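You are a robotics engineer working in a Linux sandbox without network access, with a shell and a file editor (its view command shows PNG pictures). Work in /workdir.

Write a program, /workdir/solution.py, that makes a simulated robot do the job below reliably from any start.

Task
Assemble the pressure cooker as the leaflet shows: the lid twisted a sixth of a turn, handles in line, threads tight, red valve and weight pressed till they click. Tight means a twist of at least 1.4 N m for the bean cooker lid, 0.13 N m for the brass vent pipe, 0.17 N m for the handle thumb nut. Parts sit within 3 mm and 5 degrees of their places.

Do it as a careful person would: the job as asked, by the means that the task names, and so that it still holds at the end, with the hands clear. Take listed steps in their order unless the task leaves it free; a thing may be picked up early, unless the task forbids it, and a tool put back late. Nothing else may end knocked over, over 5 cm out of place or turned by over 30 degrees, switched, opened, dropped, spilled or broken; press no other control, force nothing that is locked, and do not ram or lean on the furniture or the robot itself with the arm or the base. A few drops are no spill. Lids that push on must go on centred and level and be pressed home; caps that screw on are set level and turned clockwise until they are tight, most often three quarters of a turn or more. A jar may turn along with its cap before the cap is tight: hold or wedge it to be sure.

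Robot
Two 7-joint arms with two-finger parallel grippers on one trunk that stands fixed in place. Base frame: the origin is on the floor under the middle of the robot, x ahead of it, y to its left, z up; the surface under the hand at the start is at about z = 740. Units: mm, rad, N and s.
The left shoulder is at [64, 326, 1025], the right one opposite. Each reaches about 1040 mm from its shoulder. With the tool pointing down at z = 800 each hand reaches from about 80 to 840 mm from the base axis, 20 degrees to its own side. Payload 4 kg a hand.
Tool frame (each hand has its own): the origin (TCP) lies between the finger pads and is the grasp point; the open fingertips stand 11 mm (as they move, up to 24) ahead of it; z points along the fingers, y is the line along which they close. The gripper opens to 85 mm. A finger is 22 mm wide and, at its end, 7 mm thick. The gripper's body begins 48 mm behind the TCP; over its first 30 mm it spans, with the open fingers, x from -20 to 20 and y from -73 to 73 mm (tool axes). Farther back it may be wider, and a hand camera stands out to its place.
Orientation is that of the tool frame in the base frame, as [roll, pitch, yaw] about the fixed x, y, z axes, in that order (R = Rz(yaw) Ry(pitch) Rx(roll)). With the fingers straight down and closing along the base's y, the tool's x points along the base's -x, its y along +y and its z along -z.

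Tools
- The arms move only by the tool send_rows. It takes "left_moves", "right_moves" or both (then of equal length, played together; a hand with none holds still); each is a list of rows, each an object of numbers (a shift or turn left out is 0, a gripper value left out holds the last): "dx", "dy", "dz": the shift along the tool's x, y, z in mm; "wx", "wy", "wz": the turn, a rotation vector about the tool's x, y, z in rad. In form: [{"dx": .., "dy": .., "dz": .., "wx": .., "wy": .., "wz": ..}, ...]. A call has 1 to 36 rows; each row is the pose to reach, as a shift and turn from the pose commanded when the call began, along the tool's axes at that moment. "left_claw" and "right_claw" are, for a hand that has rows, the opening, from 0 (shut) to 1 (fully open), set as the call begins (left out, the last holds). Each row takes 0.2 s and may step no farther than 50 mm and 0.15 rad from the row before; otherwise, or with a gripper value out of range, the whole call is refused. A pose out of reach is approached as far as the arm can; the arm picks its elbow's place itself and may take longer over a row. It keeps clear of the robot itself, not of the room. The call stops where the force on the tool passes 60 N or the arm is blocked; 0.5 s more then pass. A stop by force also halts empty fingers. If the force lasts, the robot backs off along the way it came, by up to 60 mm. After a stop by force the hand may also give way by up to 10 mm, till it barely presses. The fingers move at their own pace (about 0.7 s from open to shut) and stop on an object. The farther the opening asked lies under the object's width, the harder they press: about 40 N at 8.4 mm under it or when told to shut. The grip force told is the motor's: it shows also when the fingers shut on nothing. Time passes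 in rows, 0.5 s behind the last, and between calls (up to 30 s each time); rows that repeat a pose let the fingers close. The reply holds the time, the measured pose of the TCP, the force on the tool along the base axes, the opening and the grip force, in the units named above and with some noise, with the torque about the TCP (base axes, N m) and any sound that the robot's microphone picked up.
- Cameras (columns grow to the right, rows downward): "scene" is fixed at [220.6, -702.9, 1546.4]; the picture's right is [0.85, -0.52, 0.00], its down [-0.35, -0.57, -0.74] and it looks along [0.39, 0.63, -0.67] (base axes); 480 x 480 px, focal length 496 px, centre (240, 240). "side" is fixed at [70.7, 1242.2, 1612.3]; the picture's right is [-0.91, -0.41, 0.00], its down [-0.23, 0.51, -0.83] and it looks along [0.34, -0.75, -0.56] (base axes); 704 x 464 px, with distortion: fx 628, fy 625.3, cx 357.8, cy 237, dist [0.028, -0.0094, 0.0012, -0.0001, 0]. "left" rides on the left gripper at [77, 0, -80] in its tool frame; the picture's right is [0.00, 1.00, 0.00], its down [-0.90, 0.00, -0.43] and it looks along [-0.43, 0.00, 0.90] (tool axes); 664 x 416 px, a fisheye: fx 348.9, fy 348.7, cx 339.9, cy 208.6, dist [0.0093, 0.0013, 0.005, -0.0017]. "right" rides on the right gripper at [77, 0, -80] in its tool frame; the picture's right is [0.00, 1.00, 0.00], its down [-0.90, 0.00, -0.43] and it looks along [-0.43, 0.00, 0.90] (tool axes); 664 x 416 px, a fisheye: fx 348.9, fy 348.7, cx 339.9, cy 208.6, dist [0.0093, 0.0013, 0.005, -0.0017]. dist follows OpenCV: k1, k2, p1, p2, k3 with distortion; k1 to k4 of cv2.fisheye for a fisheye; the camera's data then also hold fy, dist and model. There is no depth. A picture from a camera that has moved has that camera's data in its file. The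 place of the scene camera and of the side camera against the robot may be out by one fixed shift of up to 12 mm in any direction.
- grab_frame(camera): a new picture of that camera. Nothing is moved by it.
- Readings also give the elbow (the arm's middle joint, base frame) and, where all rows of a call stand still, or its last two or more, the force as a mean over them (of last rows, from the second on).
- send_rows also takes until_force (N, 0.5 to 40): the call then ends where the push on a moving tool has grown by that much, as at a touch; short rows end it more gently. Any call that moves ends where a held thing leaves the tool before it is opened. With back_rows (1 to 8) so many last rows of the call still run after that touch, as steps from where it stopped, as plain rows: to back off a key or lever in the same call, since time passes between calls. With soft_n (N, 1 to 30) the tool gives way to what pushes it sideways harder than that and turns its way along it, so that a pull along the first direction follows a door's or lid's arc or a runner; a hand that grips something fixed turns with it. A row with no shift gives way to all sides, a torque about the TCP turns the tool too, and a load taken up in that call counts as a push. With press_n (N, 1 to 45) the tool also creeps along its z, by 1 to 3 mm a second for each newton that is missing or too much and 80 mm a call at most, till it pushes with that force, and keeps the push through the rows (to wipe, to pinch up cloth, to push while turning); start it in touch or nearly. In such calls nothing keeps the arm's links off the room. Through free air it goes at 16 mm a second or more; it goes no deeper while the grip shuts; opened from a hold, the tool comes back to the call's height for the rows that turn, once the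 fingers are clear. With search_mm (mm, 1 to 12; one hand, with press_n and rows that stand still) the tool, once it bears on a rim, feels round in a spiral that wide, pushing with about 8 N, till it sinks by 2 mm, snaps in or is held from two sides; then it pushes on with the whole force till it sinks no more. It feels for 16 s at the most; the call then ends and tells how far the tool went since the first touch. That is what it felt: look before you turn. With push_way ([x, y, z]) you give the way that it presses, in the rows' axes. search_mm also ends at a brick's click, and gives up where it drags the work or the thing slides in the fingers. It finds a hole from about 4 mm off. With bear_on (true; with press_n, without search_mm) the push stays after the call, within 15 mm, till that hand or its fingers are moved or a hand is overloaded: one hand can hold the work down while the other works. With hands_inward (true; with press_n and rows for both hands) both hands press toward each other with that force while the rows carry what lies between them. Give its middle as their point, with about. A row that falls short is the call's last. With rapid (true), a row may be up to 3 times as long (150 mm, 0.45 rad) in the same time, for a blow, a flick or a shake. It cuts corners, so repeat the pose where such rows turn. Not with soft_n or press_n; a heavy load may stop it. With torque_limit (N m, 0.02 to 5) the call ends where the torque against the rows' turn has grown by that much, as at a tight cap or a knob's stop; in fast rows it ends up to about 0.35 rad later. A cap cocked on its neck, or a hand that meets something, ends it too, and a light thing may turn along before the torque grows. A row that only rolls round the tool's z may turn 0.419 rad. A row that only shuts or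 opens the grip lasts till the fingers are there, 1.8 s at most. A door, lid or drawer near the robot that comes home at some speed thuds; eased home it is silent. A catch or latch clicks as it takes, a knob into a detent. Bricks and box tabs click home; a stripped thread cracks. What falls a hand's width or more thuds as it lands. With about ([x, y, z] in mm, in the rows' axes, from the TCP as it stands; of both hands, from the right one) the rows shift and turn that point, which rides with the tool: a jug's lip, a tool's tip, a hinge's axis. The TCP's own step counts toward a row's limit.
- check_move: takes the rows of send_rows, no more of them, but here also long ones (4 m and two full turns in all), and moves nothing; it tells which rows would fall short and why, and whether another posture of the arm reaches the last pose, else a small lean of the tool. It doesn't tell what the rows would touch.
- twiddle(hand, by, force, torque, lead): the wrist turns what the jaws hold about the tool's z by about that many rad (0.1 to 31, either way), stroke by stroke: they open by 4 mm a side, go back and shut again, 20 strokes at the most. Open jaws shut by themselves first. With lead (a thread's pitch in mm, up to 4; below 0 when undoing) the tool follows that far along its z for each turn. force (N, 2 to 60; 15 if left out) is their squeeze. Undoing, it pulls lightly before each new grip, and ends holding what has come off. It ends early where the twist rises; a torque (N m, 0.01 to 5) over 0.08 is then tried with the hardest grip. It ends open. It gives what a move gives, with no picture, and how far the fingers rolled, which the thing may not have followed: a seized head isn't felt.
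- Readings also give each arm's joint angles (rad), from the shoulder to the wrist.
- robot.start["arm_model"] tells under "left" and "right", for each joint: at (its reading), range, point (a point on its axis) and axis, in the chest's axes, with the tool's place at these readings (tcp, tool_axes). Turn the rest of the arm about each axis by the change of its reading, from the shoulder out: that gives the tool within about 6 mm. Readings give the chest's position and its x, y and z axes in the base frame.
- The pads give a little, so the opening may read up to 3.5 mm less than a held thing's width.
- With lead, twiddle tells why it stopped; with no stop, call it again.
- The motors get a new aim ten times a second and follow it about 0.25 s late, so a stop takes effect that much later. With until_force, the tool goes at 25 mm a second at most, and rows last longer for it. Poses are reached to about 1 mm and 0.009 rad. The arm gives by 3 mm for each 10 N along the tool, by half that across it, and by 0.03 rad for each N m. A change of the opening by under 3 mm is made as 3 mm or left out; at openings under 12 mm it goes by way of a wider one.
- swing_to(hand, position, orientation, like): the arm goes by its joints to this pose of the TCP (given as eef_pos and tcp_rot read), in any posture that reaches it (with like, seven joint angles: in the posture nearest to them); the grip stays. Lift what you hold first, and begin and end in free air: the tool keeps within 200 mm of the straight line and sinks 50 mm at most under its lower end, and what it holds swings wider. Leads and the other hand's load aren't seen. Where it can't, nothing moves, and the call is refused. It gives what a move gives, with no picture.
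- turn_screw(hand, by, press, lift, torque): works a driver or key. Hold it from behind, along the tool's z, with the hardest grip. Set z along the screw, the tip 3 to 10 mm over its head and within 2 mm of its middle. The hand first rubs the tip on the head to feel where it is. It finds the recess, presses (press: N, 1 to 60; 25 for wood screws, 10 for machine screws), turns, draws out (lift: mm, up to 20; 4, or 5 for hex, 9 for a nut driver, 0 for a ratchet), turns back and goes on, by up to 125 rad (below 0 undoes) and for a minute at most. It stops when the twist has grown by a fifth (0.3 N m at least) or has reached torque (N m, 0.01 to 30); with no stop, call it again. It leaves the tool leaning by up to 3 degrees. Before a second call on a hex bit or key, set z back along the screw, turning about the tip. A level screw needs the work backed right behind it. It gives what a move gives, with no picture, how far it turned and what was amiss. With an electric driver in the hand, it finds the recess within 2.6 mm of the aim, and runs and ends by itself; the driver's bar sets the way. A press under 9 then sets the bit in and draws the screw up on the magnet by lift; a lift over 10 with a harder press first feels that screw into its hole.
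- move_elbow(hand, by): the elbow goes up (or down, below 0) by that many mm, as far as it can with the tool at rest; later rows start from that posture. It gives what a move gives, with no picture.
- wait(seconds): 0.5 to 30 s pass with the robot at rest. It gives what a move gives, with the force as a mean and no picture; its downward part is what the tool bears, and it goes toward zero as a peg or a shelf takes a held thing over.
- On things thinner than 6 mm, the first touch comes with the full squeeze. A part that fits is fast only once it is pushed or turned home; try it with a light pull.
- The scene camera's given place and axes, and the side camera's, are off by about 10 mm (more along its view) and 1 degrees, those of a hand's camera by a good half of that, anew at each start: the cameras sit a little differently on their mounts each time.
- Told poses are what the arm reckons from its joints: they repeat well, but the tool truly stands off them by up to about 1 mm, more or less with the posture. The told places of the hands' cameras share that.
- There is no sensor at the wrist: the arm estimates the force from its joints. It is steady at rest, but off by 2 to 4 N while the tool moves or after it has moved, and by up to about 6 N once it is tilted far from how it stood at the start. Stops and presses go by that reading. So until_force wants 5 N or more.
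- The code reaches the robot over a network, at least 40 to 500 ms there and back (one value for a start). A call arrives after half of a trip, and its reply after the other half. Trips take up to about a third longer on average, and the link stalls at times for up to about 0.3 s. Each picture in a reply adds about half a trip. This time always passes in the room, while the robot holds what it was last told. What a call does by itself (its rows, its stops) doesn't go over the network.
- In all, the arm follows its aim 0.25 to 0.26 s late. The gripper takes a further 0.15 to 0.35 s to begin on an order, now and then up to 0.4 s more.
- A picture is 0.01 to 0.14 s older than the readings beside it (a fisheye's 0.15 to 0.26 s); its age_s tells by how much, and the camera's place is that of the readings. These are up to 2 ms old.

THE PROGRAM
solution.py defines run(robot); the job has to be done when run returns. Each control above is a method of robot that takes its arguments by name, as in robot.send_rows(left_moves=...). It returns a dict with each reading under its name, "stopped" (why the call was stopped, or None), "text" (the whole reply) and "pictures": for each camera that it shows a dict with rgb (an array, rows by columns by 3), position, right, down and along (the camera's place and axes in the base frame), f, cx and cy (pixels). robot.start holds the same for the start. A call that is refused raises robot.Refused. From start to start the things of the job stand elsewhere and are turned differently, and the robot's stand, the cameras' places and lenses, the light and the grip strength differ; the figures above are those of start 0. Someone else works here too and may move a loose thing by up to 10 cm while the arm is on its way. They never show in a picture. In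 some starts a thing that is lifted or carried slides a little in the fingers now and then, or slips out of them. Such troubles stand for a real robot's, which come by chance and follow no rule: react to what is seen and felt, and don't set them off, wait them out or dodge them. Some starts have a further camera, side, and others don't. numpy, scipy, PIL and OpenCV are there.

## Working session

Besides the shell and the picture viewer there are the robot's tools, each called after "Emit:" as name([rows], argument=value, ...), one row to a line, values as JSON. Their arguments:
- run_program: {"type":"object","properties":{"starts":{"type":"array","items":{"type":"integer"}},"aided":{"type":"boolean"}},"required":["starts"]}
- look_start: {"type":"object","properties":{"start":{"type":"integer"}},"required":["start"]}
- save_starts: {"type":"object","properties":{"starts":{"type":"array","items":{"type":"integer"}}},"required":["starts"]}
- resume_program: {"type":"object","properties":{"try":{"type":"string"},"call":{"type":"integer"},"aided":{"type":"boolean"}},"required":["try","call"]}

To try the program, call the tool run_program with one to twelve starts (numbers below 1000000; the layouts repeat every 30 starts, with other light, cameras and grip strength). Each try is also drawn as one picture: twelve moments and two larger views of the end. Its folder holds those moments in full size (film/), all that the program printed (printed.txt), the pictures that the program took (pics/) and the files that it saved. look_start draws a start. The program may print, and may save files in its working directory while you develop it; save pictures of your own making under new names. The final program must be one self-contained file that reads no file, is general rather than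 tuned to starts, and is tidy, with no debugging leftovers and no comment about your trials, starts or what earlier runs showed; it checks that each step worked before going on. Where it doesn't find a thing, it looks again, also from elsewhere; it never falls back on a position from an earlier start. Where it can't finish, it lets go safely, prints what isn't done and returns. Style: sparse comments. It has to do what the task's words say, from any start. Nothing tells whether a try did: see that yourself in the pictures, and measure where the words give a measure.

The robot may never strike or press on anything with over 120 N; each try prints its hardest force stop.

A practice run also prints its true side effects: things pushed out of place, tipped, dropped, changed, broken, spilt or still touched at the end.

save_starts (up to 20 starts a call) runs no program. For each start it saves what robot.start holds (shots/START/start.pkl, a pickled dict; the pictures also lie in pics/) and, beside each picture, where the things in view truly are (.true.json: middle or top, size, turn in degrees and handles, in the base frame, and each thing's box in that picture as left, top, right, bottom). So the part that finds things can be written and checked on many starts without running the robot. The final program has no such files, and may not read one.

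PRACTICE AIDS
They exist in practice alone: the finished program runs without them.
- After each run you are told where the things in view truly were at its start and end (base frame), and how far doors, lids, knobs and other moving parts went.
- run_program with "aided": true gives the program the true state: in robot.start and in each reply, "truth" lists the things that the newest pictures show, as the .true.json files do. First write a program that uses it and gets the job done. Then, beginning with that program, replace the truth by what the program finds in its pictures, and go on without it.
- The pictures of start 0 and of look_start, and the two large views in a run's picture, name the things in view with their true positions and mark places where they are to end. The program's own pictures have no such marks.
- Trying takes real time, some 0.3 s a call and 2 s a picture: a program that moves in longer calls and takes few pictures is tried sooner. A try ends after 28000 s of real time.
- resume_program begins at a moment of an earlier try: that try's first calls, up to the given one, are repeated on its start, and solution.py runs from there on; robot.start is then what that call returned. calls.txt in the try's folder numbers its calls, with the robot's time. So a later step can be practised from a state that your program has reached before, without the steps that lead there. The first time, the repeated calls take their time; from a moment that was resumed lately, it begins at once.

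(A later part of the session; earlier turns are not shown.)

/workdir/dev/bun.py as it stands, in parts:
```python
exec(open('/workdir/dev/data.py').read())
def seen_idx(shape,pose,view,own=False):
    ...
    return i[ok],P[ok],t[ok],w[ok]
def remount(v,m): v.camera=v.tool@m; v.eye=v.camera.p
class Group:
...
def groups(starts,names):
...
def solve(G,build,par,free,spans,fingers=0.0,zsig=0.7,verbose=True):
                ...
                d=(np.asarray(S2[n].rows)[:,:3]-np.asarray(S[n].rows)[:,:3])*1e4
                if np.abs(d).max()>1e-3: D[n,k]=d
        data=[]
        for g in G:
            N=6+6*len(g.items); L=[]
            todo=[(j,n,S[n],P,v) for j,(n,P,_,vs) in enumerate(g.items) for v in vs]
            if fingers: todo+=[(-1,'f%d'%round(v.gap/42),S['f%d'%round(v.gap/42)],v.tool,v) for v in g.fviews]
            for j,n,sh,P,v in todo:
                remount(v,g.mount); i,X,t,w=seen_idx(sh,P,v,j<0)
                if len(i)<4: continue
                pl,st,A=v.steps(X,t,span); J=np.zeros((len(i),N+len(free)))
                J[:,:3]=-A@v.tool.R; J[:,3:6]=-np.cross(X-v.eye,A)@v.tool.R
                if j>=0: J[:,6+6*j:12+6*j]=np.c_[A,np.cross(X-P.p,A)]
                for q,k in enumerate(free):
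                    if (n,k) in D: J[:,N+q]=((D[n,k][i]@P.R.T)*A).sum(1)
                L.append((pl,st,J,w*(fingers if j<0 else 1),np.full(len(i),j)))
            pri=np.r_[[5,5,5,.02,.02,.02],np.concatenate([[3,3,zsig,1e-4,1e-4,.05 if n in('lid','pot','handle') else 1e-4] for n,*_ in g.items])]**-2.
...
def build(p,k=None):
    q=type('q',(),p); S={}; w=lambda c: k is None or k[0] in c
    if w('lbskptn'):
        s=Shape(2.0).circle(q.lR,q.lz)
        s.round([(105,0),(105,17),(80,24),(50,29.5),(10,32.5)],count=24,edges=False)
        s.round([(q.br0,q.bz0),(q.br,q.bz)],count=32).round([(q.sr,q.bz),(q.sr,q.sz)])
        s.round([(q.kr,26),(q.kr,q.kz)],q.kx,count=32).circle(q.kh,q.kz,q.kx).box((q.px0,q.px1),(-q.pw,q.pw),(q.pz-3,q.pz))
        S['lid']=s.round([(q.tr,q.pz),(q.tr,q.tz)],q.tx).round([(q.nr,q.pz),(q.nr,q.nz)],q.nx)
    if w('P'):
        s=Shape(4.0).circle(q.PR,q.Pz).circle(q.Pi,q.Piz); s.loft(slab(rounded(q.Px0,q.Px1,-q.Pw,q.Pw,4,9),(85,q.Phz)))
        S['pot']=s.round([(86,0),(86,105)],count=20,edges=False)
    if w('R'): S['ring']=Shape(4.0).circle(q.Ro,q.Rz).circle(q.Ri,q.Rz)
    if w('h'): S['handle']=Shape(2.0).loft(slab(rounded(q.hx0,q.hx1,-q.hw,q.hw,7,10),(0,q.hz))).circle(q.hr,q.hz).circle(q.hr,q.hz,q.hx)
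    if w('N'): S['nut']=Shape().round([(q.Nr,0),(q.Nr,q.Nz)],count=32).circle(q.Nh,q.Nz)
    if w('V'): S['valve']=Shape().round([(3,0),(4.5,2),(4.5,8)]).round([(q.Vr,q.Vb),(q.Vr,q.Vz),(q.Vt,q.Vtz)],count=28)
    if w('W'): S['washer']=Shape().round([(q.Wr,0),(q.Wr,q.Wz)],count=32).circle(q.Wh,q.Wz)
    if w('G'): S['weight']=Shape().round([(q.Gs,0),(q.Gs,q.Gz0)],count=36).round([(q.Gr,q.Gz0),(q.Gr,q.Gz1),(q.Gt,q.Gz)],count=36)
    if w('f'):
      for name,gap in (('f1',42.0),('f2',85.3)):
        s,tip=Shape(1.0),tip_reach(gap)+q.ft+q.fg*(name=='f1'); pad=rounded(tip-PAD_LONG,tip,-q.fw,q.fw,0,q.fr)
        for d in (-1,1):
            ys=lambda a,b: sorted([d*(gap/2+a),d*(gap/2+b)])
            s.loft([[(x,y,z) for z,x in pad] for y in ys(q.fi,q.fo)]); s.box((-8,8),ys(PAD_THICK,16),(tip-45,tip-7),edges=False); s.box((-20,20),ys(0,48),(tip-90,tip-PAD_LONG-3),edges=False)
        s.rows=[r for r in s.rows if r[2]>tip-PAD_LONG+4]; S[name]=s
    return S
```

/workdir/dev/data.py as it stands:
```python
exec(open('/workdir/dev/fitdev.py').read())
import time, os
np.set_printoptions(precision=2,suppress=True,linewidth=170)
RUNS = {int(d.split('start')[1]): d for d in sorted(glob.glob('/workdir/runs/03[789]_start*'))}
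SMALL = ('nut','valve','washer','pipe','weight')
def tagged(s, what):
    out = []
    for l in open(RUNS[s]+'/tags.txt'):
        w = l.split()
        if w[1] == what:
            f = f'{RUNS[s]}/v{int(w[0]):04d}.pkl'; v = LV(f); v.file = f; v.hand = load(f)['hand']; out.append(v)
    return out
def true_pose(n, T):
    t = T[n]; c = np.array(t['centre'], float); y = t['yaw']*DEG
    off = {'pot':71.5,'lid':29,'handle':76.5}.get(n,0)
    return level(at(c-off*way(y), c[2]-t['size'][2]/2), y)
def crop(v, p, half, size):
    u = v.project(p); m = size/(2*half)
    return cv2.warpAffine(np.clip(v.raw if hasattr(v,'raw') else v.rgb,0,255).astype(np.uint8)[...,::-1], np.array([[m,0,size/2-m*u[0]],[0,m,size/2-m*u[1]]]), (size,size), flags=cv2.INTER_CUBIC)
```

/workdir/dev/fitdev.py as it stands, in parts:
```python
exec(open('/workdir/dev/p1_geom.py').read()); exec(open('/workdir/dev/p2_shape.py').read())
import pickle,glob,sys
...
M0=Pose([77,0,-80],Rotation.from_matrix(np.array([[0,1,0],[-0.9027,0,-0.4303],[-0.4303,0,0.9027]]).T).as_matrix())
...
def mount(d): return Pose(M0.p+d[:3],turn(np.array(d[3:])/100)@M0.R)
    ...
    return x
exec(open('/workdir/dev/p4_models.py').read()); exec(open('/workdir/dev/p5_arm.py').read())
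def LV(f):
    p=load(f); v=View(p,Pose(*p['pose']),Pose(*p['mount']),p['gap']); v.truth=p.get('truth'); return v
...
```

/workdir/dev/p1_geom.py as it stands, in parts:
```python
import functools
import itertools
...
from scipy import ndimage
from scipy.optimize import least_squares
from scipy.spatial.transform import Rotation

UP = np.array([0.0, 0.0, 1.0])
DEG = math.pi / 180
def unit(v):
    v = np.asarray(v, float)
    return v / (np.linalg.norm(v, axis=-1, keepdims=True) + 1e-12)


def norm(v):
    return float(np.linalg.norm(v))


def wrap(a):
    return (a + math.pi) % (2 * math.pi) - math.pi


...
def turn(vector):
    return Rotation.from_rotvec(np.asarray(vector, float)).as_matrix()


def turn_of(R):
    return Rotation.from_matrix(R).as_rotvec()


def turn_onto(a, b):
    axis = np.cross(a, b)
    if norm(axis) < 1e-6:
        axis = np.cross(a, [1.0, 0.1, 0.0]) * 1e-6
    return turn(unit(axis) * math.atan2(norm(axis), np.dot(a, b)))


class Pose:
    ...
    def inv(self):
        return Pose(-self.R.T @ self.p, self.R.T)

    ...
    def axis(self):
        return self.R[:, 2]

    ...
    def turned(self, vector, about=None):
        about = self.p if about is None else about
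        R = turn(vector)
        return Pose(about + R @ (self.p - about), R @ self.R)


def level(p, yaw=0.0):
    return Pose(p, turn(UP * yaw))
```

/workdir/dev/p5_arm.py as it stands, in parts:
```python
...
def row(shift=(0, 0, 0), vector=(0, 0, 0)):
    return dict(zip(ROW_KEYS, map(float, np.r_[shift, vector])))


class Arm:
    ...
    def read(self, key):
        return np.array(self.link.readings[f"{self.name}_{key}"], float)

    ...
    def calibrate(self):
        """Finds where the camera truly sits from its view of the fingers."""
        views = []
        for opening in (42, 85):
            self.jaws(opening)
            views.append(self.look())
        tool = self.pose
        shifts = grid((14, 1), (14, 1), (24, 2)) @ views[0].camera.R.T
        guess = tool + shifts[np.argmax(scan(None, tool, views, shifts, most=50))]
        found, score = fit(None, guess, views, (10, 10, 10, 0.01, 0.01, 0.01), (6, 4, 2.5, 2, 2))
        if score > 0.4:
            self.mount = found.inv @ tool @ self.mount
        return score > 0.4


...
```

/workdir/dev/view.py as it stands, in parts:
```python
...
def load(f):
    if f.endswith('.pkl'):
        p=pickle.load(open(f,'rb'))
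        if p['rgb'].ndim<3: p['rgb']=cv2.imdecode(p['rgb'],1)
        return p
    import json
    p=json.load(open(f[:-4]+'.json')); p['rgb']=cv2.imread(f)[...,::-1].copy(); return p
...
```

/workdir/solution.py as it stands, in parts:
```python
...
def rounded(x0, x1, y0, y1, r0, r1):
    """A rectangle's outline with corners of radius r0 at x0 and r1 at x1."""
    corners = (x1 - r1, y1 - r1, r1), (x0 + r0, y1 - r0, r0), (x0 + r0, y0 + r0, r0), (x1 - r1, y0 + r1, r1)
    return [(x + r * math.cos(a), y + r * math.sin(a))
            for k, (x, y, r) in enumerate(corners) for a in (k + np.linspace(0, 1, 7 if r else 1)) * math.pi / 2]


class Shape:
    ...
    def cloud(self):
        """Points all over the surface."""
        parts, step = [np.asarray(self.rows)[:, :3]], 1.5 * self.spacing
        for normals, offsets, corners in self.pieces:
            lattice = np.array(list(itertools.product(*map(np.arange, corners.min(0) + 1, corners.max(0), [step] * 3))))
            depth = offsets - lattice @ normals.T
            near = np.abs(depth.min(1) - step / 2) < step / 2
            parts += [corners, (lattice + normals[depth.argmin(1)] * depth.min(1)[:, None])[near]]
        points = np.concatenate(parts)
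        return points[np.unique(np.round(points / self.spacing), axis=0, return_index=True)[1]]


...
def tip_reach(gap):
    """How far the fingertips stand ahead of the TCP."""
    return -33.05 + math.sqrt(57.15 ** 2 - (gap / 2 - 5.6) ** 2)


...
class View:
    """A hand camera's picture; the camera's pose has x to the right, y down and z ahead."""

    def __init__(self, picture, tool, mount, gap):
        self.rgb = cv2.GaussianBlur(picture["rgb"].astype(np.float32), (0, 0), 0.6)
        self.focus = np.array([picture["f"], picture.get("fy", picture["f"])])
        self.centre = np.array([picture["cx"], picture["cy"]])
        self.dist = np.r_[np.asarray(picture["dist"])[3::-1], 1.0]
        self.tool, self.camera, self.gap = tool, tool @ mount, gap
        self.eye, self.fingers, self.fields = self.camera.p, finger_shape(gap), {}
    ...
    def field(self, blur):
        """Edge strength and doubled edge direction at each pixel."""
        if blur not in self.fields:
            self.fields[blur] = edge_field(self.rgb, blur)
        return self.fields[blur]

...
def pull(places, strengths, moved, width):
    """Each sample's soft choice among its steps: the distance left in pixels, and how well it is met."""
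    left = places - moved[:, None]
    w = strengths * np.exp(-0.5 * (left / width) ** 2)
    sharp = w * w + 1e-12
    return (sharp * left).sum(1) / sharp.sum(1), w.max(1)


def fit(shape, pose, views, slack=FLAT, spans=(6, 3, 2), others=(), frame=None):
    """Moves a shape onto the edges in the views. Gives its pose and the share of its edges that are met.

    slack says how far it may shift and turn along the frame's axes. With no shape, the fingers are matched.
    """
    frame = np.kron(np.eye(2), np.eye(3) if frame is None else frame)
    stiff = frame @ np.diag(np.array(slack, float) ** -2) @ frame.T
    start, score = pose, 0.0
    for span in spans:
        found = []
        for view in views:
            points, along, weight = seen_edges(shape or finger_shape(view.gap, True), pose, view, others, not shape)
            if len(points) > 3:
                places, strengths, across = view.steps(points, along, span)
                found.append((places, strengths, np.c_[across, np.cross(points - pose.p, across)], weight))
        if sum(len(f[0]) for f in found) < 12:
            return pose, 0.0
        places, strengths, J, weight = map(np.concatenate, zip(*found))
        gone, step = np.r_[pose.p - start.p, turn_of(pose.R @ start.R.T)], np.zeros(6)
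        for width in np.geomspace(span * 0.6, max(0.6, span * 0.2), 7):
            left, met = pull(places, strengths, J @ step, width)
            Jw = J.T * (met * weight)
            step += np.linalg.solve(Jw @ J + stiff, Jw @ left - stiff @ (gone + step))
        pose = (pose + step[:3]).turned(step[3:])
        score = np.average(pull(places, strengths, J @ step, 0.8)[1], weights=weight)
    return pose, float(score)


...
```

View /tmp/a.png

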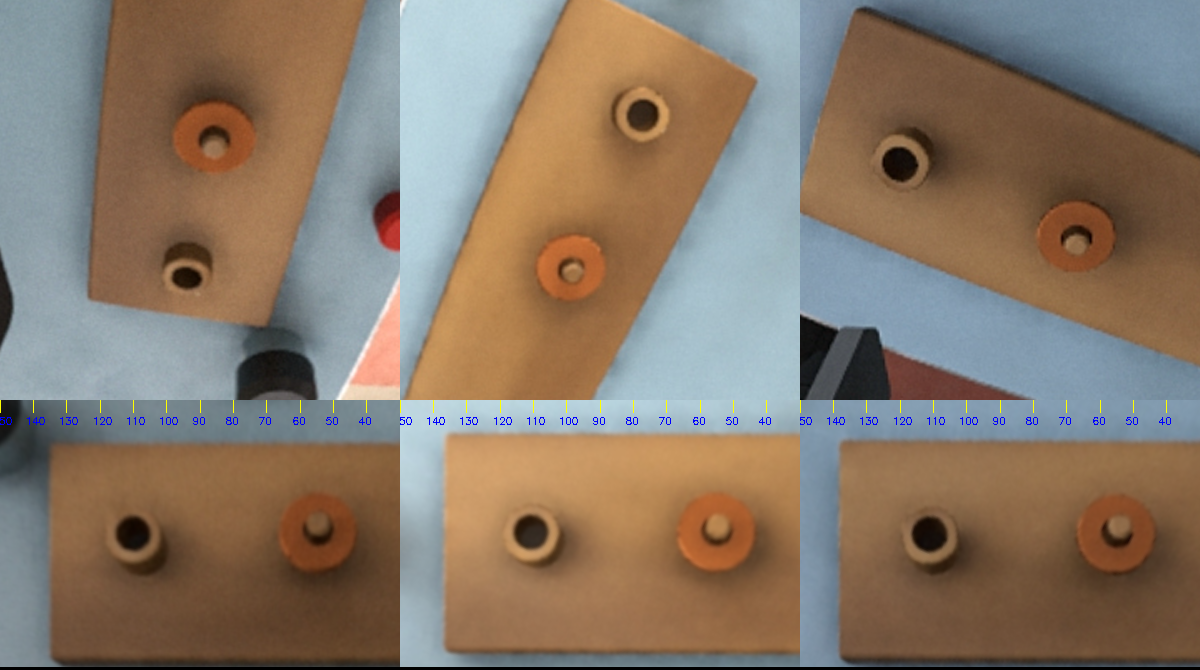

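```bash
cd /workdir; cp -r dev dev_old; cat > dev/p2_shape.py <<'EOF'


# ---------------------------------------------------------------- shapes

def rounded(x0, x1, y0, y1, r0, r1):
    """A rectangle's outline with corners of radius r0 at x0 and r1 at x1."""
    corners = (x1 - r1, y1 - r1, r1), (x0 + r0, y1 - r0, r0), (x0 + r0, y0 + r0, r0), (x1 - r1, y0 + r1, r1)
    return [(x + r * math.cos(a), y + r * math.sin(a))
            for k, (x, y, r) in enumerate(corners) for a in (k + np.linspace(0, 1, 7 if r else 1)) * math.pi / 2]


def slab(outline, *heights):
    return [[(x, y, z) for x, y in outline] for z in heights]


class Shape:
    """Convex pieces, for hiding, and samples on their edges and painted faces, for matching."""

    def __init__(self, spacing=1.5):
        self.spacing, self.pieces, self.rows, self.faces = spacing, [], [], []

    def line(self, a, b, n1, n2, sharp=True):
        count = max(1, round(norm(b - a) / self.spacing))
        for s in (np.arange(count) + 0.5) / count:
            self.rows.append(np.r_[a + (b - a) * s, unit(b - a), n1, n2, sharp, norm(b - a) / count])

    def loft(self, rings, painted=True, edges=True):
        rings = np.array(rings, float)
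        ahead = np.roll(rings, -1, 1)
        sides = unit(np.cross(ahead[:-1] - rings[:-1], rings[1:] - rings[:-1]))
        top = unit(np.cross(rings[0] - rings[0, 0], ahead[0] - rings[0, 0]).sum(0))
        normals = np.r_[sides.reshape(-1, 3), [-top, top]]
        points = np.r_[rings[:-1].reshape(-1, 3), [rings[0, 0], rings[-1, 0]]]
        self.pieces.append((normals, (normals * points).sum(1), rings.reshape(-1, 3)))
        for k, i in np.ndindex(*rings.shape[:2]) if edges else ():
            below, above = sides[k - 1, i] if k else -top, sides[k, i] if k < len(sides) else top
            self.line(rings[k, i], ahead[k, i], below, above, below @ above < 0.85)
            if k < len(sides):
                self.line(rings[k, i], rings[k + 1, i], sides[k, i - 1], above, sides[k, i - 1] @ above < 0.6)
            if painted and k < len(sides):
                self.faces.append(np.r_[(rings[k:k + 2, i] + ahead[k:k + 2, i]).mean(0) / 2, above])
            if painted and k in (0, len(sides)):
                self.faces.append(np.r_[0.65 * rings[k, i] + 0.35 * rings[k].mean(0), top if k else -top])
        return self

    def outline(self, radius, z, x=0.0, count=None):
        count = count or int(np.clip(2 * math.pi * radius / self.spacing, 20, 120))
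        a = (np.arange(count) + 0.5) * 2 * math.pi / count
        return np.c_[np.cos(a), np.sin(a), 0 * a] * radius / math.cos(math.pi / count) + [x, 0, z]

    def round(self, profile, x=0.0, count=20, **more):
        return self.loft([self.outline(r, z, x, count) for r, z in profile], **more)

    def box(self, xs, ys, zs, **more):
        return self.loft(slab(rounded(*sorted(xs), *sorted(ys), 0, 0), *zs), **more)

    def circle(self, radius, z, x=0.0, facing=UP):
        ring = self.outline(radius, z, x)
        for a, b in zip(ring, np.roll(ring, -1, 0)):
            self.line(a, b, facing, facing)
        return self

    def band(self, radius, z):
        self.faces += [np.r_[point, UP] for point in self.outline(radius, z)]
        return self

    def plus(self, other, place):
        both, rows = Shape(self.spacing), np.array(other.rows)
        rows[:, :12] = np.hstack([place(rows[:, :3])] + [rows[:, k:k + 3] @ place.R.T for k in (3, 6, 9)])
        both.pieces = self.pieces + [(n @ place.R.T, d + n @ place.R.T @ place.p, place(c)) for n, d, c in other.pieces]
        both.rows, both.faces = np.r_[self.rows, rows], self.faces
        return both

    def hides(self, eye, points, grow=-0.2):
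        hidden = np.zeros(len(points), bool)
        for normals, offsets, _ in self.pieces:
            inside = offsets + grow - points @ normals.T
            closing = (eye - points) @ normals.T
            t = inside / np.where(np.abs(closing) < 1e-9, 1e-9, closing)
            hidden |= np.where(closing < 0, t, 0).max(1, initial=0) < np.where(closing >= 0, t, 1).min(1, initial=1)
        return hidden

    def edges(self, eye):
        """The edges seen from a point: places, directions, lengths, and the way outward where they are outline."""
        rows = self.rows = np.asarray(self.rows)
        sight = unit(eye - rows[:, :3])
        a, b = (sight * rows[:, 6:9]).sum(1), (sight * rows[:, 9:12]).sum(1)
        outward = unit(rows[:, 6:9] * np.abs(b)[:, None] + rows[:, 9:12] * np.abs(a)[:, None]) * (a * b < 0)[:, None]
        keep = (a * b < 0) | ((rows[:, 12] > 0) & (np.minimum(a, b) > 0.12))
        keep[keep] = ~self.hides(eye, rows[keep, :3])
        return rows[keep, :3], rows[keep, 3:6], rows[keep, 13], outward[keep]

    @functools.cached_property
    def cloud(self):
        """Points all over the surface."""
        parts, step = [np.asarray(self.rows)[:, :3], np.reshape(self.faces, (-1, 6))[:, :3]], 1.5 * self.spacing
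        for normals, offsets, corners in self.pieces:
            lattice = np.array(list(itertools.product(*map(np.arange, corners.min(0) + 1, corners.max(0), [step] * 3))))
            depth = offsets - lattice @ normals.T
            near = np.abs(depth.min(1) - step / 2) < step / 2
            parts += [corners, (lattice + normals[depth.argmin(1)] * depth.min(1)[:, None])[near]]
        points = np.concatenate(parts)
        return points[np.unique(np.round(points / self.spacing), axis=0, return_index=True)[1]]
EOF
cat > dev/p3_view.py <<'EOF'


# ---------------------------------------------------------------- the fingers and the camera

# Red over green and green over blue, as logarithms against the table's, and their spreads.
PAINTS = {"table": (0.0, 0.0, 0.06, 0.06), "steel": (0.17, 0.09, 0.05, 0.07), "black": (0.18, 0.08, 0.07, 0.08),
          "cream": (0.19, 0.19, 0.05, 0.05), "wood": (0.43, 0.41, 0.06, 0.08), "orange": (0.68, 0.61, 0.08, 0.1),
          "red": (1.25, 0.18, 0.23, 0.12), "brass": (0.36, 1.05, 0.1, 0.25)}


def tip_reach(gap):
    """How far the fingertips stand ahead of the TCP."""
    return -32.7 + math.sqrt(57.15 ** 2 - (gap / 2 - 5.6) ** 2)


@functools.lru_cache(64)
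def finger_shape(gap, edges=False):
    shape, tip = Shape(1.0), tip_reach(gap)
    pad = rounded(tip - 37.7, tip, -11, 11, 0, 4.95)
    for s in (-1, 1):
        def ys(a, b):
            return sorted([s * (gap / 2 + a), s * (gap / 2 + b)])
        shape.loft([[(x, y, z) for z, x in pad] for y in ys(0.24, 6.96)], edges=edges)
        shape.box((-8, 8), ys(6.96, 16), (tip - 45, tip - 7), edges=False)
        shape.box((-20, 20), ys(0, 48), (tip - 90, tip - 40.7), edges=False)
    shape.rows = [row for row in shape.rows if row[2] > tip - 33.7]
    return shape


def edge_field(rgb, blur):
    """Edge strength and doubled edge direction at each pixel."""
    soft = cv2.GaussianBlur(rgb, (0, 0), blur)
    gy, gx = np.gradient(soft, axis=(0, 1))
    field = np.dstack([(gy * gy - gx * gx).sum(2), -2 * (gx * gy).sum(2)])
    floor = ((9 + 0.075 * soft.mean(2)) / (0.8 + blur)) ** 2
    return (field / (floor + np.linalg.norm(field, axis=2))[..., None]).astype(np.float32)


class View:
    """A hand camera's picture; the camera's pose has x to the right, y down and z ahead."""

    def __init__(self, picture, tool, mount, gap):
        self.rgb = cv2.GaussianBlur(picture["rgb"].astype(np.float32), (0, 0), 0.6)
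        self.focus = np.array([picture["f"], picture.get("fy", picture["f"])])
        self.centre = np.array([picture["cx"], picture["cy"]])
        self.dist = np.r_[np.asarray(picture["dist"])[3::-1], 1.0]
        self.tool, self.camera, self.gap = tool, tool @ mount, gap
        self.eye = self.camera.p

    def project(self, points):
        q = (np.asarray(points, float) - self.eye) @ self.camera.R
        r = np.hypot(q[..., 0], q[..., 1]) + 1e-9
        angle = np.arctan2(r, q[..., 2])
        bent = angle * np.polyval(self.dist, np.minimum(angle, 1.4) ** 2)
        return q[..., :2] * (bent / r)[..., None] * self.focus + self.centre

    def ray(self, pixels):
        q = (np.asarray(pixels, float) - self.centre) / self.focus
        angle = bent = np.hypot(q[..., 0], q[..., 1]) + 1e-9
        for _ in range(4):
            angle = bent / np.polyval(self.dist, angle ** 2)
        return np.concatenate([q * (np.sin(angle) / bent)[..., None], np.cos(angle)[..., None]], -1) @ self.camera.R.T

    def within(self, pixels, margin=4):
        return ((pixels > margin) & (pixels < np.array(self.rgb.shape[1::-1]) - 1 - margin)).all(-1)

    def shows(self, points, grow=0.8):
        points, back = np.atleast_2d(points), self.tool.inv
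        return self.within(self.project(points)) & ~finger_shape(self.gap).hides(back(self.eye), back(points), grow)

    def sample(self, pixels, image=None):
        places = np.asarray(pixels, np.float32)
        return cv2.remap(self.rgb if image is None else image, places[..., 0], places[..., 1], cv2.INTER_LINEAR,
                         borderMode=cv2.BORDER_REPLICATE)

    @functools.cached_property
    def free(self):
        """A picture that is 1 where the camera sees past the fingers."""
        height, width = self.rgb.shape[:2]
        pixels = np.dstack(np.meshgrid(np.linspace(0, width, width // 4), np.linspace(0, height, height // 4)))
        free = self.shows(self.eye + 300 * self.ray(pixels.reshape(-1, 2)), 3.0).reshape(pixels.shape[:2])
        return cv2.resize(free.astype(np.float32), (width, height))

    @functools.cached_property
    def field(self):
        return edge_field(self.rgb, 1.3)

    @functools.cached_property
    def table(self):
        """The table's colour, which is the bluest wide surface."""
        colours = self.rgb[::4, ::4].reshape(-1, 3)
        colours = colours[(colours.max(1) < 250) & (colours.min(1) > 45)]
        if len(colours) < 100:
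            return np.array([146.0, 170.0, 178.0])
        blue = (colours[:, 2] - colours[:, 0]) / (colours.sum(1) + 30)
        return np.median(colours[np.abs(blue - np.quantile(blue, 0.88, method="lower")) < 0.02], 0)

    def paint(self, name, pixels):
        """How much the colour at each pixel is like a paint."""
        red, green, blue = np.moveaxis(np.log((self.sample(pixels) + 8) / (self.table + 8)), -1, 0)
        a, b, a_spread, b_spread = PAINTS[name]
        like = 1 / (1 + (((red - green - a) / a_spread) ** 2 + ((green - blue - b) / b_spread) ** 2) ** 2 / 16)
        dark = np.clip(0.5 - 3 * (red + 0.35), 0, 1)
        return like * (dark if name == "black" else 1 - 0.5 * dark if name in ("steel", "cream") else 1)

    def steps(self, points, along, span):
        """The strongest colour steps across edges: their distances in pixels, strengths, and pixels per mm."""
        across = unit(np.cross(points - self.eye, along))
        pixels = self.project(points)
        tangent = unit(self.project(points + along * 0.1) - pixels)
        normal = np.c_[-tangent[:, 1], tangent[:, 0]]
        scale = ((self.project(points + across * 0.1) - pixels) * normal).sum(1) * 10
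        s = np.arange(-span - 1.5, span + 1.51, 0.5)
        line = pixels[:, None] + normal[:, None] * s[:, None]
        colours = sum(self.sample(line + tangent[:, None] * t) for t in (-0.9, 0, 0.9)) / 3
        g = np.linalg.norm(colours[:, 3:] - colours[:, :-3], axis=2)
        g /= 12 + 0.05 * (colours[:, 3:] + colours[:, :-3]).mean(2)
        a, b, c = g[:, :-2], g[:, 1:-1], g[:, 2:]
        peak = np.where((b > a) & (b >= c), b * b / (1 + b * b), 0)
        place = (s[2:-3] + 0.25) + 0.25 * np.clip((a - c) / np.minimum(a - 2 * b + c, -1e-9), -1, 1)
        best = np.argsort(-peak, 1)[:, :4]
        return np.take_along_axis(place, best, 1), np.take_along_axis(peak, best, 1), across * scale[:, None]


# ---------------------------------------------------------------- matching shapes to pictures

FLAT = (8, 8, 0.7, 1e-4, 1e-4, 0.1)
FREE = (8, 8, 2, 0.15, 0.15, 0.15)


def seen_edges(shape, pose, view, others=()):
    """A shape's edges in a view, with their weights. With no shape, the outline of the fingers."""
    points, along, length, outward = (shape or finger_shape(view.gap, True)).edges(pose.inv(view.eye))
    points, along = pose(points), along @ pose.R.T
    sight = points - view.eye
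    weight = length * np.linalg.norm(np.cross(along, sight), axis=1) / (sight ** 2).sum(1) * view.focus[0] / 3
    weight = np.minimum(weight, 2) * np.where(outward.any(1), 1, 0.7 if shape else 0)
    keep = (view.shows(points) if shape else view.within(view.project(points))) & (weight > 0)
    for other, place in others:
        keep[keep] = ~other.hides(place.inv(view.eye), place.inv(points[keep]), -0.4)
    return points[keep], along[keep], weight[keep], outward[keep] @ pose.R.T


def pull(places, strengths, moved, width):
    """Each sample's soft choice among its steps: the distance left in pixels, and how well it is met."""
    left = places - moved[:, None]
    w = strengths * np.exp(-0.5 * (left / width) ** 2)
    sharp = w * w + 1e-12
    return (sharp * left).sum(1) / sharp.sum(1), w.max(1)


def fit(shape, pose, views, slack=FLAT, spans=(6, 3, 2), others=(), frame=None):
    """Moves a shape onto the edges in the views. Gives its pose and the share of its edges that are met.

    slack says how far it may shift and turn along the frame's axes; others may hide it.
    """
    frame = np.kron(np.eye(2), np.eye(3) if frame is None else frame)
    stiff = frame @ np.diag(np.array(slack, float) ** -2) @ frame.T
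    start, score = pose, 0.0
    for span in spans:
        found = []
        for view in views:
            points, along, weight, _ = seen_edges(shape, pose, view, others)
            if len(points) > 3:
                places, strengths, across = view.steps(points, along, span)
                found.append((places, strengths, np.c_[across, np.cross(points - pose.p, across)], weight))
        if sum(len(f[0]) for f in found) < 20:
            return pose, 0.0
        places, strengths, J, weight = map(np.concatenate, zip(*found))
        gone, step = np.r_[pose.p - start.p, turn_of(pose.R @ start.R.T)], np.zeros(6)
        for width in np.geomspace(span * 0.6, max(0.6, span * 0.2), 7):
            left, met = pull(places, strengths, J @ step, width)
            Jw = J.T * (met * weight)
            step += np.linalg.solve(Jw @ J + stiff, Jw @ left - stiff @ (gone + step))
        pose = (pose + step[:3]).turned(step[3:])
        score = np.average(pull(places, strengths, J @ step, 0.8)[1], weights=weight)
    return pose, float(score)


def grid(*ranges):
    return np.array(list(itertools.product(*(np.arange(-int(r / s), int(r / s) + 1) * s for r, s in ranges))), float)


def scan(shape, pose, views, shifts, most=60):
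    """Tries a shape at many small shifts. Gives the best edge response and the pose that has it."""
    total, count = np.zeros(len(shifts)), 1e-9
    for view in views:
        points, along, weight, _ = seen_edges(shape, pose, view)
        if len(points) > 8:
            pick = np.searchsorted(np.cumsum(weight), (np.arange(most) + 0.5) / most * weight.sum())
            points, pixels = points[pick], view.project(points[pick])
            x, y = unit(view.project(points + along[pick] * 0.1) - pixels).T
            rates = view.project(points + np.eye(3)[:, None]) - pixels
            field = view.sample(pixels + np.tensordot(shifts, rates, 1), view.field)
            total += (field[..., 0] * (x * x - y * y) + field[..., 1] * 2 * x * y).mean(1) * weight.sum()
            count += weight.sum()
    return total.max() / count, pose + shifts[np.argmax(total)]


def painted(shape, paint, pose, views):
    """How much more of a paint there is on a shape than just around it."""
    inside, outside, faces = [], [], np.asarray(shape.faces)
    for view in views:
        eye = pose.inv(view.eye)
        points = faces[(unit(eye - faces[:, :3]) * faces[:, 3:]).sum(1) > 0.4, :3]
        points = pose(points[~shape.hides(eye, points)])
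        rim, _, _, outward = seen_edges(shape, pose, view)
        rim = (rim + 3 * outward)[outward.any(1)]
        for values, places in (inside, points[view.shows(points)]), (outside, rim[~shape.hides(eye, pose.inv(rim), 1.5)]):
            if len(places):
                values.extend(view.paint(paint, view.project(places)[None])[0])
    return max(0.0, np.mean(inside or [0]) - np.mean(outside or [0]))
EOF
cat > dev/p4_models.py <<'EOF'


# ---------------------------------------------------------------- the things (origin in the middle of the foot)

TABLE = 740.0
POT_TOP, POT_LEDGE = 123.0, 117.0
BOSS_TOP, PLATE_TOP, STUD_X, PIN_X, SOCKET_X = 41.5, 35.8, 75.0, 135.0, -55.0
PEG = np.array([-55.0, 0.0, 18.0])

SHAPES = {
    "pot": Shape(4.0).circle(102.2, POT_TOP).circle(86.9, 116.1).band(94, POT_LEDGE)
    .loft(slab(rounded(112.3, 245.3, -14.3, 14.3, 4, 9), 85, 99), painted=False)
    .round([(86, 0), (86, 105)], edges=False),
    "lid": Shape(2.0).circle(106.8, 15.3).band(92, 20)
    .round([(105, 0), (105, 15), (80, 22.5), (50, 28.3), (10, 31.5)], count=24, edges=False)
    .round([(15.2, 33), (14.15, BOSS_TOP)], count=32).round([(3.6, BOSS_TOP), (3.6, 53)], painted=False)
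    .round([(10.3, 26), (10.3, 39.1)], SOCKET_X, 32).circle(5.67, 39.1, SOCKET_X)
    .box((52, 164.8), (-10.45, 10.45), (PLATE_TOP - 3, PLATE_TOP))
    .round([(2.55, PLATE_TOP), (2.55, 65.7)], STUD_X, painted=False)
    .round([(2.2, PLATE_TOP), (2.2, 46)], PIN_X, painted=False),
    "ring": Shape(4.0).circle(98, 9.5).circle(87.9, 9.5).band(93, 9.5),
    "board": Shape(3.0).box((-140, 140), (-35, 35), (0, 10)).round([(8, 10), (8, 20)], -110, painted=False)
    .circle(5, 20, -110).round([(3.3, 10), (3.3, 26)], PEG[0], edges=False),
    "handle": Shape(2.0).loft(slab(rounded(-16.7, 170, -14.9, 14.9, 7, 10), 0, 17.6))
    .circle(3.3, 17.6).circle(3.3, 17.6, PIN_X - STUD_X),
    "weight": Shape().round([(13.4, 0), (13.4, 13.8)], count=36, painted=False).circle(4.6, 0, facing=-UP)
    .round([(15.8, 13.8), (15.8, 27.5), (12.1, 31.9)], count=36),
    "valve": Shape().round([(3, 0), (4.5, 2), (4.5, 7.4)]).round([(8.75, 7.4), (8.75, 17.7), (7.3, 20.2)], count=28),
    "pipe": Shape().round([(9.5, 0), (9.5, 14)], count=6).round([(3.75, 14), (3.75, 33.5), (2, 36)], count=14)
    .circle(4, 0, facing=-UP),
    "washer": Shape().round([(11.2, 0), (11.2, 2.7)], count=32).circle(4.4, 2.7).circle(4.4, 0, facing=-UP),
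    "nut": Shape().round([(12.2, 0), (12.2, 11.8)], count=32).circle(3, 11.8).circle(3, 0, facing=-UP),
}

# How a thing looks from above: a stadium of a radius and a straight half length, at a point of the thing,
# painted so far inward; the tilts in which it may lie, and the score from which on it counts as seen.
Kind = collections.namedtuple("Kind", "paint middle radius half wall tilts least")
ANY_TILT = (0, 22, 45, 68, 90, 112, 135, 158, 180)
KINDS = {
    "pot": Kind("steel", (0, 0, 122), 102, 0, 15, (), 0.25),
    "lid": Kind("steel", (0, 0, 15), 107, 0, 40, (), 0.2),
    "ring": Kind("cream", (0, 0, 9), 98, 0, 10, (), 0.3),
    "board": Kind("wood", (0, 0, 10), 35, 107, 35, (), 0.3),
    "handle": Kind("black", (76.5, 0, 14), 15, 79, 15, (), 0.3),
    "weight": Kind("black", (0, 0, 16), 15.5, 0, 16, ANY_TILT, 0.25),
    "valve": Kind("red", (0, 0, 10), 9, 0, 9, ANY_TILT, 0.3),
    "pipe": Kind("brass", (0, 0, 11), 10, 0, 10, ANY_TILT, 0.3),
    "washer": Kind("orange", (0, 0, 1.4), 11.2, 0, 7, ANY_TILT[:5], 0.2),
    "nut": Kind("steel", (0, 0, 6), 12.2, 0, 9, ANY_TILT[:5], 0.25),
}


def middle(name, pose):
    return pose(KINDS[name].middle)


# ---------------------------------------------------------------- searching

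def stencil(kind, yaw, step):
    """Weights for the two edge channels and the paint of a chart."""
    span = np.arange(-int((kind.half + kind.radius + 10) / step), int((kind.half + kind.radius + 10) / step) + 1) * step
    z = (span + 1j * span[:, None]) * np.exp(-1j * yaw)
    off = z - np.clip(z.real, -kind.half, kind.half)
    d = np.abs(off) - kind.radius
    edge = np.exp(-0.5 * (d / 1.8) ** 2) + (kind.wall < kind.radius < 105) * np.exp(-0.5 * ((d + kind.wall) / 1.8) ** 2)
    edge = -edge / edge.sum() * np.exp(2j * (np.angle(off) + yaw))
    inside, outside = (d < 0) & (d > -kind.wall), (d > 2) & (d < 9)
    return np.dstack([edge.real, edge.imag, 0.5 * (inside / inside.sum() - outside / outside.sum())])


def sightings(kind, views, height, low, high, step=2.0):
    """Lays the views over each other on a level plane. Gives the best places for a kind: response, point, yaw."""
    margin = kind.half + kind.radius + 10
    xs, ys = (np.arange(a - margin, b + margin, step) for a, b in zip(low, high))
    points = np.dstack([*np.meshgrid(xs, ys), np.full((len(ys), len(xs)), height)])
    chart, total = np.zeros(points.shape), np.zeros(points.shape[:2])
    for view in views:
        pixels = view.project(points)
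        weight = view.sample(pixels, view.free) * view.within(pixels, 1) * unit(view.eye - points)[..., 2] ** 5
        chart += np.dstack([edge_field(view.sample(pixels), 0.8), view.paint(kind.paint, pixels)]) * weight[..., None]
        total += weight
    chart /= total[..., None] + 0.03
    best, yaws = np.full(total.shape, -1.0), np.zeros(total.shape)
    for yaw in np.arange(0, 180, 5 if kind.half else 180) * DEG:
        weights = stencil(kind, yaw, step)
        response = sum(cv2.filter2D(chart[..., k], -1, weights[..., k], borderType=cv2.BORDER_CONSTANT) for k in range(3))
        yaws[response > best] = yaw
        best = np.maximum(best, response)
    peaks = (best == ndimage.maximum_filter(best, 13)) & (best > 0.1)
    peaks &= ((points[..., :2] > low) & (points[..., :2] < high)).all(2)
    return list(zip(best[peaks], points[peaks], yaws[peaks]))


def attitudes(kind):
    for tilt in np.array(kind.tilts) * DEG:
        count = round(20 * math.sin(tilt))
        for yaw in np.arange(count) * 2 * math.pi / count if count else np.array([0, 20, 40]) * DEG:
            yield turn(UP * yaw) @ turn([0, tilt, 0])


def best_views(views, point, count=3):
    views = [view for view in views if view.shows(point, 4.0)[0]]
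    return sorted(views, key=lambda view: norm(view.eye - point) / unit(view.eye - point)[2])[:count]
EOF
cat > dev/p6_scene.py <<'EOF'


# ---------------------------------------------------------------- where the things are

TABLE_AREA = np.array([(340, -740), (930, 720)], float)


class Scene:
    def __init__(self):
        self.shapes, self.poses = dict(SHAPES), {}

    def points(self, *but):
        clouds = [pose(self.shapes[name].cloud) for name, pose in self.poses.items() if name not in but]
        return np.concatenate(clouds + [np.zeros((0, 3))])

    def covers(self, name, point, *but):
        """The other things that are near enough to hide a part of this one."""
        reach = KINDS[name].radius + KINDS[name].half + 40
        return [(self.shapes[other], pose) for other, pose in self.poses.items() if other not in (name, *but)
                and np.linalg.norm((pose(self.shapes[other].cloud) - point)[:, :2], axis=1).min() < reach]

    def rate(self, name, pose, views, slack, spans=(6, 3, 2), held=()):
        """Fits a thing to the views. Gives its pose and a score from its edges, its paint and its support."""
        shape, kind = self.shapes[name], KINDS[name]
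        pose, score = fit(shape, pose, views, slack, spans, [*self.covers(name, pose.p), *held])
        share = 0.4 if kind.paint == "steel" else 0.7
        score *= 1 - share + share * painted(shape, kind.paint, pose, views)
        cloud = pose(shape.cloud[::3])
        if kind.tilts and abs(cloud[:, 2].min() - TABLE) > 2.5:
            near = self.points(name)
            near = near[np.abs(near - pose.p).max(1) < 60]
            if not len(near) or cloud[:, 2].min() < TABLE or cdist(cloud, near).min() > 3.5:
                score *= 0.6
        return pose, score

    def match(self, name, point, yaw, views):
        """The best pose for a thing seen at a point, and its score."""
        shape, kind = self.shapes[name], KINDS[name]
        views = best_views(views, point) or ([] if kind.tilts else views)
        if not views:
            return Pose(point), 0.0
        if not kind.tilts:
            yaws = [yaw, yaw + math.pi] if kind.half else [0] if name == "ring" else np.arange(0, 360, 4) * DEG
            poses = [level(point, yaw) @ Pose(-np.array(kind.middle)) for yaw in yaws]
            shifts = np.c_[grid((4, 2), (4, 2)), np.zeros(25)]
            tries = sorted((scan(shape, pose, views, shifts, 120) for pose in poses), key=lambda t: -t[0])
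            return max((self.rate(name, pose, views, FLAT, (8, 4, 2, 2)) for _, pose in tries[:2]), key=lambda t: t[1])
        below = self.points(name)
        below = below[(np.linalg.norm((below - point)[:, :2], axis=1) < 14) & (below[:, 2] < point[2] + 25), 2]
        top = below.max(initial=TABLE)
        rests = np.unique(np.maximum(top - np.arange(0, 30, 4), TABLE))
        sight = np.mean([(view.eye - point) / (view.eye - point)[2] for view in views], 0)
        shifts = np.c_[grid((7.5, 1.5), (7.5, 1.5)), np.zeros(121)]
        shifts = (shifts + (rests - TABLE)[:, None, None] * sight).reshape(-1, 3)
        tries = []
        for R in attitudes(kind):
            pose = Pose(point - R @ kind.middle, R)
            response, pose = scan(shape, pose + sight * (TABLE - pose(shape.cloud)[:, 2].min()), views, shifts, 40)
            tries.append((response, pose))
        tries.sort(key=lambda t: -t[0])
        plain = [t for t in tries if abs(t[1].axis[2]) > 0.999]
        tries = tries[:6] + [t for t in plain if t[1].axis[2] > 0][:1] + [t for t in plain if t[1].axis[2] < 0][:1]
        return max((self.settle(name, pose, views) for _, pose in tries), key=lambda t: t[1])

    def settle(self, name, pose, views):
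        """Fits a small part that may be tilted, and takes it as standing if that fits about as well."""
        pose, score = self.rate(name, pose, views, FREE, (4, 3, 2))
        if abs(pose.axis[2]) > 0.94:
            plumb = pose.turned(turn_of(turn_onto(pose.axis, UP * np.sign(pose.axis[2]))), middle(name, pose))
            plumb, plain = self.rate(name, plumb, views, (8, 8, 2, 1e-4, 1e-4, 0.3), (3, 2))
            if plain * 1.08 > score:
                return plumb, plain * 1.08
        return pose, score

    def find(self, name, views, area=TABLE_AREA, tries=5):
        """Searches an area for a thing. Gives the poses that it may have, with their scores, the best first."""
        kind = KINDS[name]
        heights = [TABLE + (13 if kind.tilts else kind.middle[2])]
        seen = [s for height in heights for s in sightings(kind, views, height, *area)]
        found = []
        for _, point, yaw in sorted(seen, key=lambda s: -s[0]):
            if len(found) < tries and not self.taken(name, point):
                found.append(self.match(name, point, yaw, views))
                if found[-1][1] > 1.7 * kind.least:
                    break
        return sorted(found, key=lambda t: -t[1])

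    def taken(self, name, point):
        """Whether what shows at a point is some other thing."""
        for other, pose in self.poses.items():
            x, y, z = pose.inv(point) - KINDS[other].middle
            size, own = KINDS[other], KINDS[name]
            off = math.hypot(max(abs(x) - size.half, 0), y, z * bool(size.tilts))
            if other != name and (off < size.radius if own.tilts and other not in ("ring", "board") else
                                  off < 40 and size.half == own.half == 0 and not size.tilts and not own.tilts):
                return True
        return False


# ---------------------------------------------------------------- keeping clear

EOF
sed -n '/^def hand_boxes/,$p' dev_old/p6_scene.py >> dev/p6_scene.py
python3 - <<'EOF'
s=open('/workdir/dev/p1_geom.py').read()
s=s.replace('import functools','import collections\nimport functools').replace('from scipy.optimize import least_squares\n','from scipy.spatial.distance import cdist\n')
open('/workdir/dev/p1_geom.py','w').write(s)
s=open('/workdir/dev/p5_arm.py').read()
s=s.replace("guess = tool + shifts[np.argmax(scan(None, tool, views, shifts, most=50))]","guess = tool\n        for _ in range(2):\n            guess = scan(None, guess, views, shifts, 50)[1]")
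open('/workdir/dev/p5_arm.py','w').write(s)
EOF
cat >> dev/data.py <<'EOF'
def recal(s):
    out={}
    for h in ('left','right'):
        vs=[LV(f) for f in sorted(glob.glob(RUNS[s]+'/v*.pkl'))[:4] if load(f)['hand']==h]
        tool=vs[1].tool; m=vs[0].tool.inv@vs[0].camera; shifts=grid((14,1),(14,1),(24,2))@vs[0].camera.R.T
        g=tool
        for _ in range(2): g=scan(None,g,vs,shifts,50)[1]
        f,sc=fit(None,g,vs,(10,10,10,.01,.01,.01),(6,4,2.5,2,2)); out[h]=f.inv@tool@m; out[h+'s']=sc
    return out
def remount(vs,M):
    for v in vs: v.camera=v.tool@M[v.hand]; v.eye=v.camera.p
    return vs
def bbox_centre(n,P):
    c=SHAPES[n].cloud; return P((c.min(0)+c.max(0))/2)
def err(n,P,T):
    t=T[n]
    if KINDS[n].tilts:
        tl=P.tilt/DEG; tt=t['tilt']
        if n in('nut','washer'): tl=min(tl,180-tl)
        return norm(bbox_centre(n,P)-t['centre']), tl-tt
    Q=true_pose(n,T); return norm((P.p-Q.p)[:2]), 0 if n=='ring' else wrap(P.yaw-Q.yaw)/DEG
EOF
cat > dev/t_survey.py <<'EOF'
exec(open('/workdir/dev/data.py').read())
from multiprocessing import Pool
cv2.setNumThreads(1)
def one(s):
    t=time.time(); M=recal(s); vs=remount(tagged(s,'survey'),M); T=vs[-1].truth; S=Scene(); out=[]; res={}
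    for n in KINDS:
        f=S.find(n,vs)
        if not f: out.append(f'{n} NONE'); continue
        S.poses[n]=f[0][0]; e=err(n,f[0][0],T); res[n]=(f[0][1],*e)
        if e[0]>5 or abs(e[1])>(15 if KINDS[n].tilts else 3) or f[0][1]<KINDS[n].least: out.append(f"{n}(t{T[n]['tilt']}) "+' '.join('%.2f/%.0f/%.0f'%(sc,*err(n,P,T)) for P,sc in f))
    pickle.dump(({k:(p.p,p.R) for k,p in S.poses.items()},{h:(M[h].p,M[h].R) for h in('left','right')}),open(f'/tmp/sv{s}.pkl','wb'))
    if out: print(s,'%.0fs'%(time.time()-t),' | '.join(out),flush=True)
    return res
R=Pool(2).map(one,[int(a) for a in sys.argv[1:]] or list(RUNS),1)
for n in KINDS:
    E=np.array([r[n] for r in R if n in r]); ok=E[:,1]<5; print(n,ok.sum(),'score',np.quantile(E[ok,0],[0,.1,.5]),'err',np.quantile(E[ok,1],[.5,1]),np.quantile(np.abs(E[ok,2]),[.5,1]))
EOF
export OMP_NUM_THREADS=1; time python3 dev/t_survey.py 62 63 64 65
```

```text
62 20s nut(t37) 0.38/318/13 0.37/3/5 0.25/661/-10 0.23/480/27 0.13/561/33
64 16s valve(t0) 0.54/5/16
65 24s ring(t0) 0.77/5/0 | weight(t134) 0.21/3/-102 0.14/699/-134 0.12/659/-20 0.09/294/46 0.05/416/46 | nut(t0) 0.62/5/0
pot 4 score [0.42 0.42 0.45] err [2.62 3.09] [0.28 0.45]
lid 4 score [0.29 0.29 0.33] err [2.36 3.27] [0.3  0.45]
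ring 3 score [0.66 0.67 0.7 ] err [3.17 4.38] [0. 0.]
board 4 score [0.49 0.51 0.58] err [4.26 4.79] [0.18 0.3 ]
handle 4 score [0.46 0.48 0.54] err [2.68 3.42] [0.22 0.42]
weight 4 score [0.21 0.26 0.46] err [3.1 4.3] [  1.25 101.86]
valve 4 score [0.54 0.57 0.64] err [4.34 4.73] [ 1.64 16.17]
pipe 4 score [0.32 0.33 0.39] err [4.22 4.61] [2.05 2.37]
washer 4 score [0.29 0.31 0.4 ] err [3.66 4.67] [0. 0.]
nut 2 score [0.3  0.33 0.44] err [4.21 4.28] [1.53 3.07]
real	0m44.036s
user	1m12.645s
sys	0m0.624s
```

```bash
cd /workdir; export OMP_NUM_THREADS=1; sed -i 's/^def remount(v,m)/def remount1(v,m)/; s/remount(v,g.mount)/remount1(v,g.mount)/' dev/bun.py; cat > /tmp/s.py <<'EOF'
exec(open('/workdir/dev/bun.py').read())
G=groups(list(RUNS),[n for n in SHAPES if n not in('board','pipe')])
par=pickle.load(open('/tmp/par.pkl','rb'))
solve(G,build,par,[],(6,4,2.5,2),verbose=False); solve(G,build,par,[],(3,2,2),fingers=.3,verbose=False)
pickle.dump({(g.start,g.hand):(g.mount.p,g.mount.R) for g in G},open('/workdir/dev/bundle.pkl','wb'))
EOF
python3 /tmp/s.py; cat > /tmp/s2.py <<'EOF'
exec(open('/workdir/dev/data.py').read())
B=pickle.load(open('/workdir/dev/bundle.pkl','rb'))
for slack in (.01,.02,.004):
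  E=[];Gv=[]
  for (s,h),m in B.items():
    m=Pose(*m); vs=[LV(f) for f in sorted(glob.glob(RUNS[s]+'/v*.pkl'))[:4] if load(f)['hand']==h]
    tool=vs[1].tool; m0=vs[0].tool.inv@vs[0].camera; shifts=grid((14,1),(14,1),(24,2))@vs[0].camera.R.T
    g=tool
    for _ in range(2): g=scan(None,g,vs,shifts,50)[1]
    f,sc=fit(None,g,vs,(10,10,10,slack,slack,slack),(6,4,2.5,2,2)); m1=f.inv@tool@m0
    E.append(np.r_[m1.p-m.p,turn_of(m1.R@m.R.T)*1000,sc, (m1@m.inv)([0,0,20])-[0,0,20]]); Gv.append(turn_of(m0.R@m.R.T)*1000)
  E=np.array(E); print(slack,E.mean(0),E.std(0),np.abs(E).max(0),sep='\n')
print(np.mean(Gv,0),np.std(Gv,0), np.mean([turn_of(Pose(*m).R@M0.R.T) for m in B.values()],0)*1000, np.std([turn_of(Pose(*m).R@M0.R.T) for m in B.values()],0)*1000)
EOF
python3 /tmp/s2.py
```

```text
Traceback (most recent call last):
  File "/tmp/s.py", line 4, in <module>
    solve(G,build,par,[],(6,4,2.5,2),verbose=False); solve(G,build,par,[],(3,2,2),fingers=.3,verbose=False)
    ~~~~~^^^^^^^^^^^^^^^^^^^^^^^^^^^^^^^^^^^^^^^^^^
  File "<string>", line 33, in solve
  File "<string>", line 94, in build
  File "<string>", line 28, in loft
ValueError: setting an array element with a sequence. The requested array has an inhomogeneous shape after 3 dimensions. The detected shape was (1, 28, 3) + inhomogeneous part.
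Traceback (most recent call last):
  File "/tmp/s2.py", line 2, in <module>
    B=pickle.load(open('/workdir/dev/bundle.pkl','rb'))
                  ~~~~^^^^^^^^^^^^^^^^^^^^^^^^^^^^^^^^
FileNotFoundError: [Errno 2] No such file or directory: '/workdir/dev/bundle.pkl'
```

```bash
cd /workdir; export OMP_NUM_THREADS=1; sed -i 's/,(85,q.Phz))/,85,q.Phz)/; s/,(0,q.hz))/,0,q.hz)/; s/PAD_LONG/37.7/g; s/PAD_THICK/6.95/g; s/tip_reach(gap)+q.ft/tip_reach(gap)-.35+q.ft/' dev/bun.py; python3 /tmp/s.py; python3 /tmp/s2.py
```

```text
0.01
[-0.56 -0.19 -0.53 -1.08  7.06 -1.09  0.65  0.15 -0.    0.01]
[0.3  0.41 0.5  2.35 3.61 2.55 0.05 0.16 0.09 0.38]
[ 1.15  1.23  1.64  7.62 13.87  7.61  0.78  0.46  0.23  0.82]
0.02
[-0.68 -0.22 -0.66 -1.24  8.66 -1.25  0.65  0.19 -0.    0.01]
[0.34 0.45 0.53 2.57 4.15 2.79 0.05 0.17 0.09 0.38]
[ 1.52  1.33  1.77  7.25 18.04  8.11  0.78  0.52  0.23  0.81]
0.004
[-0.34 -0.09 -0.28 -0.37  3.95 -0.58  0.64  0.06 -0.01  0.03]
[0.32 0.51 0.52 2.87 4.15 3.29 0.05 0.17 0.09 0.38]
[ 1.21  1.59  1.37  9.87 15.19 11.34  0.78  0.43  0.25  0.91]
[ 1.71  2.24 -1.03] [6.93 5.34 6.49] [-1.52 -2.37  0.87] [6.79 5.46 6.23]
```

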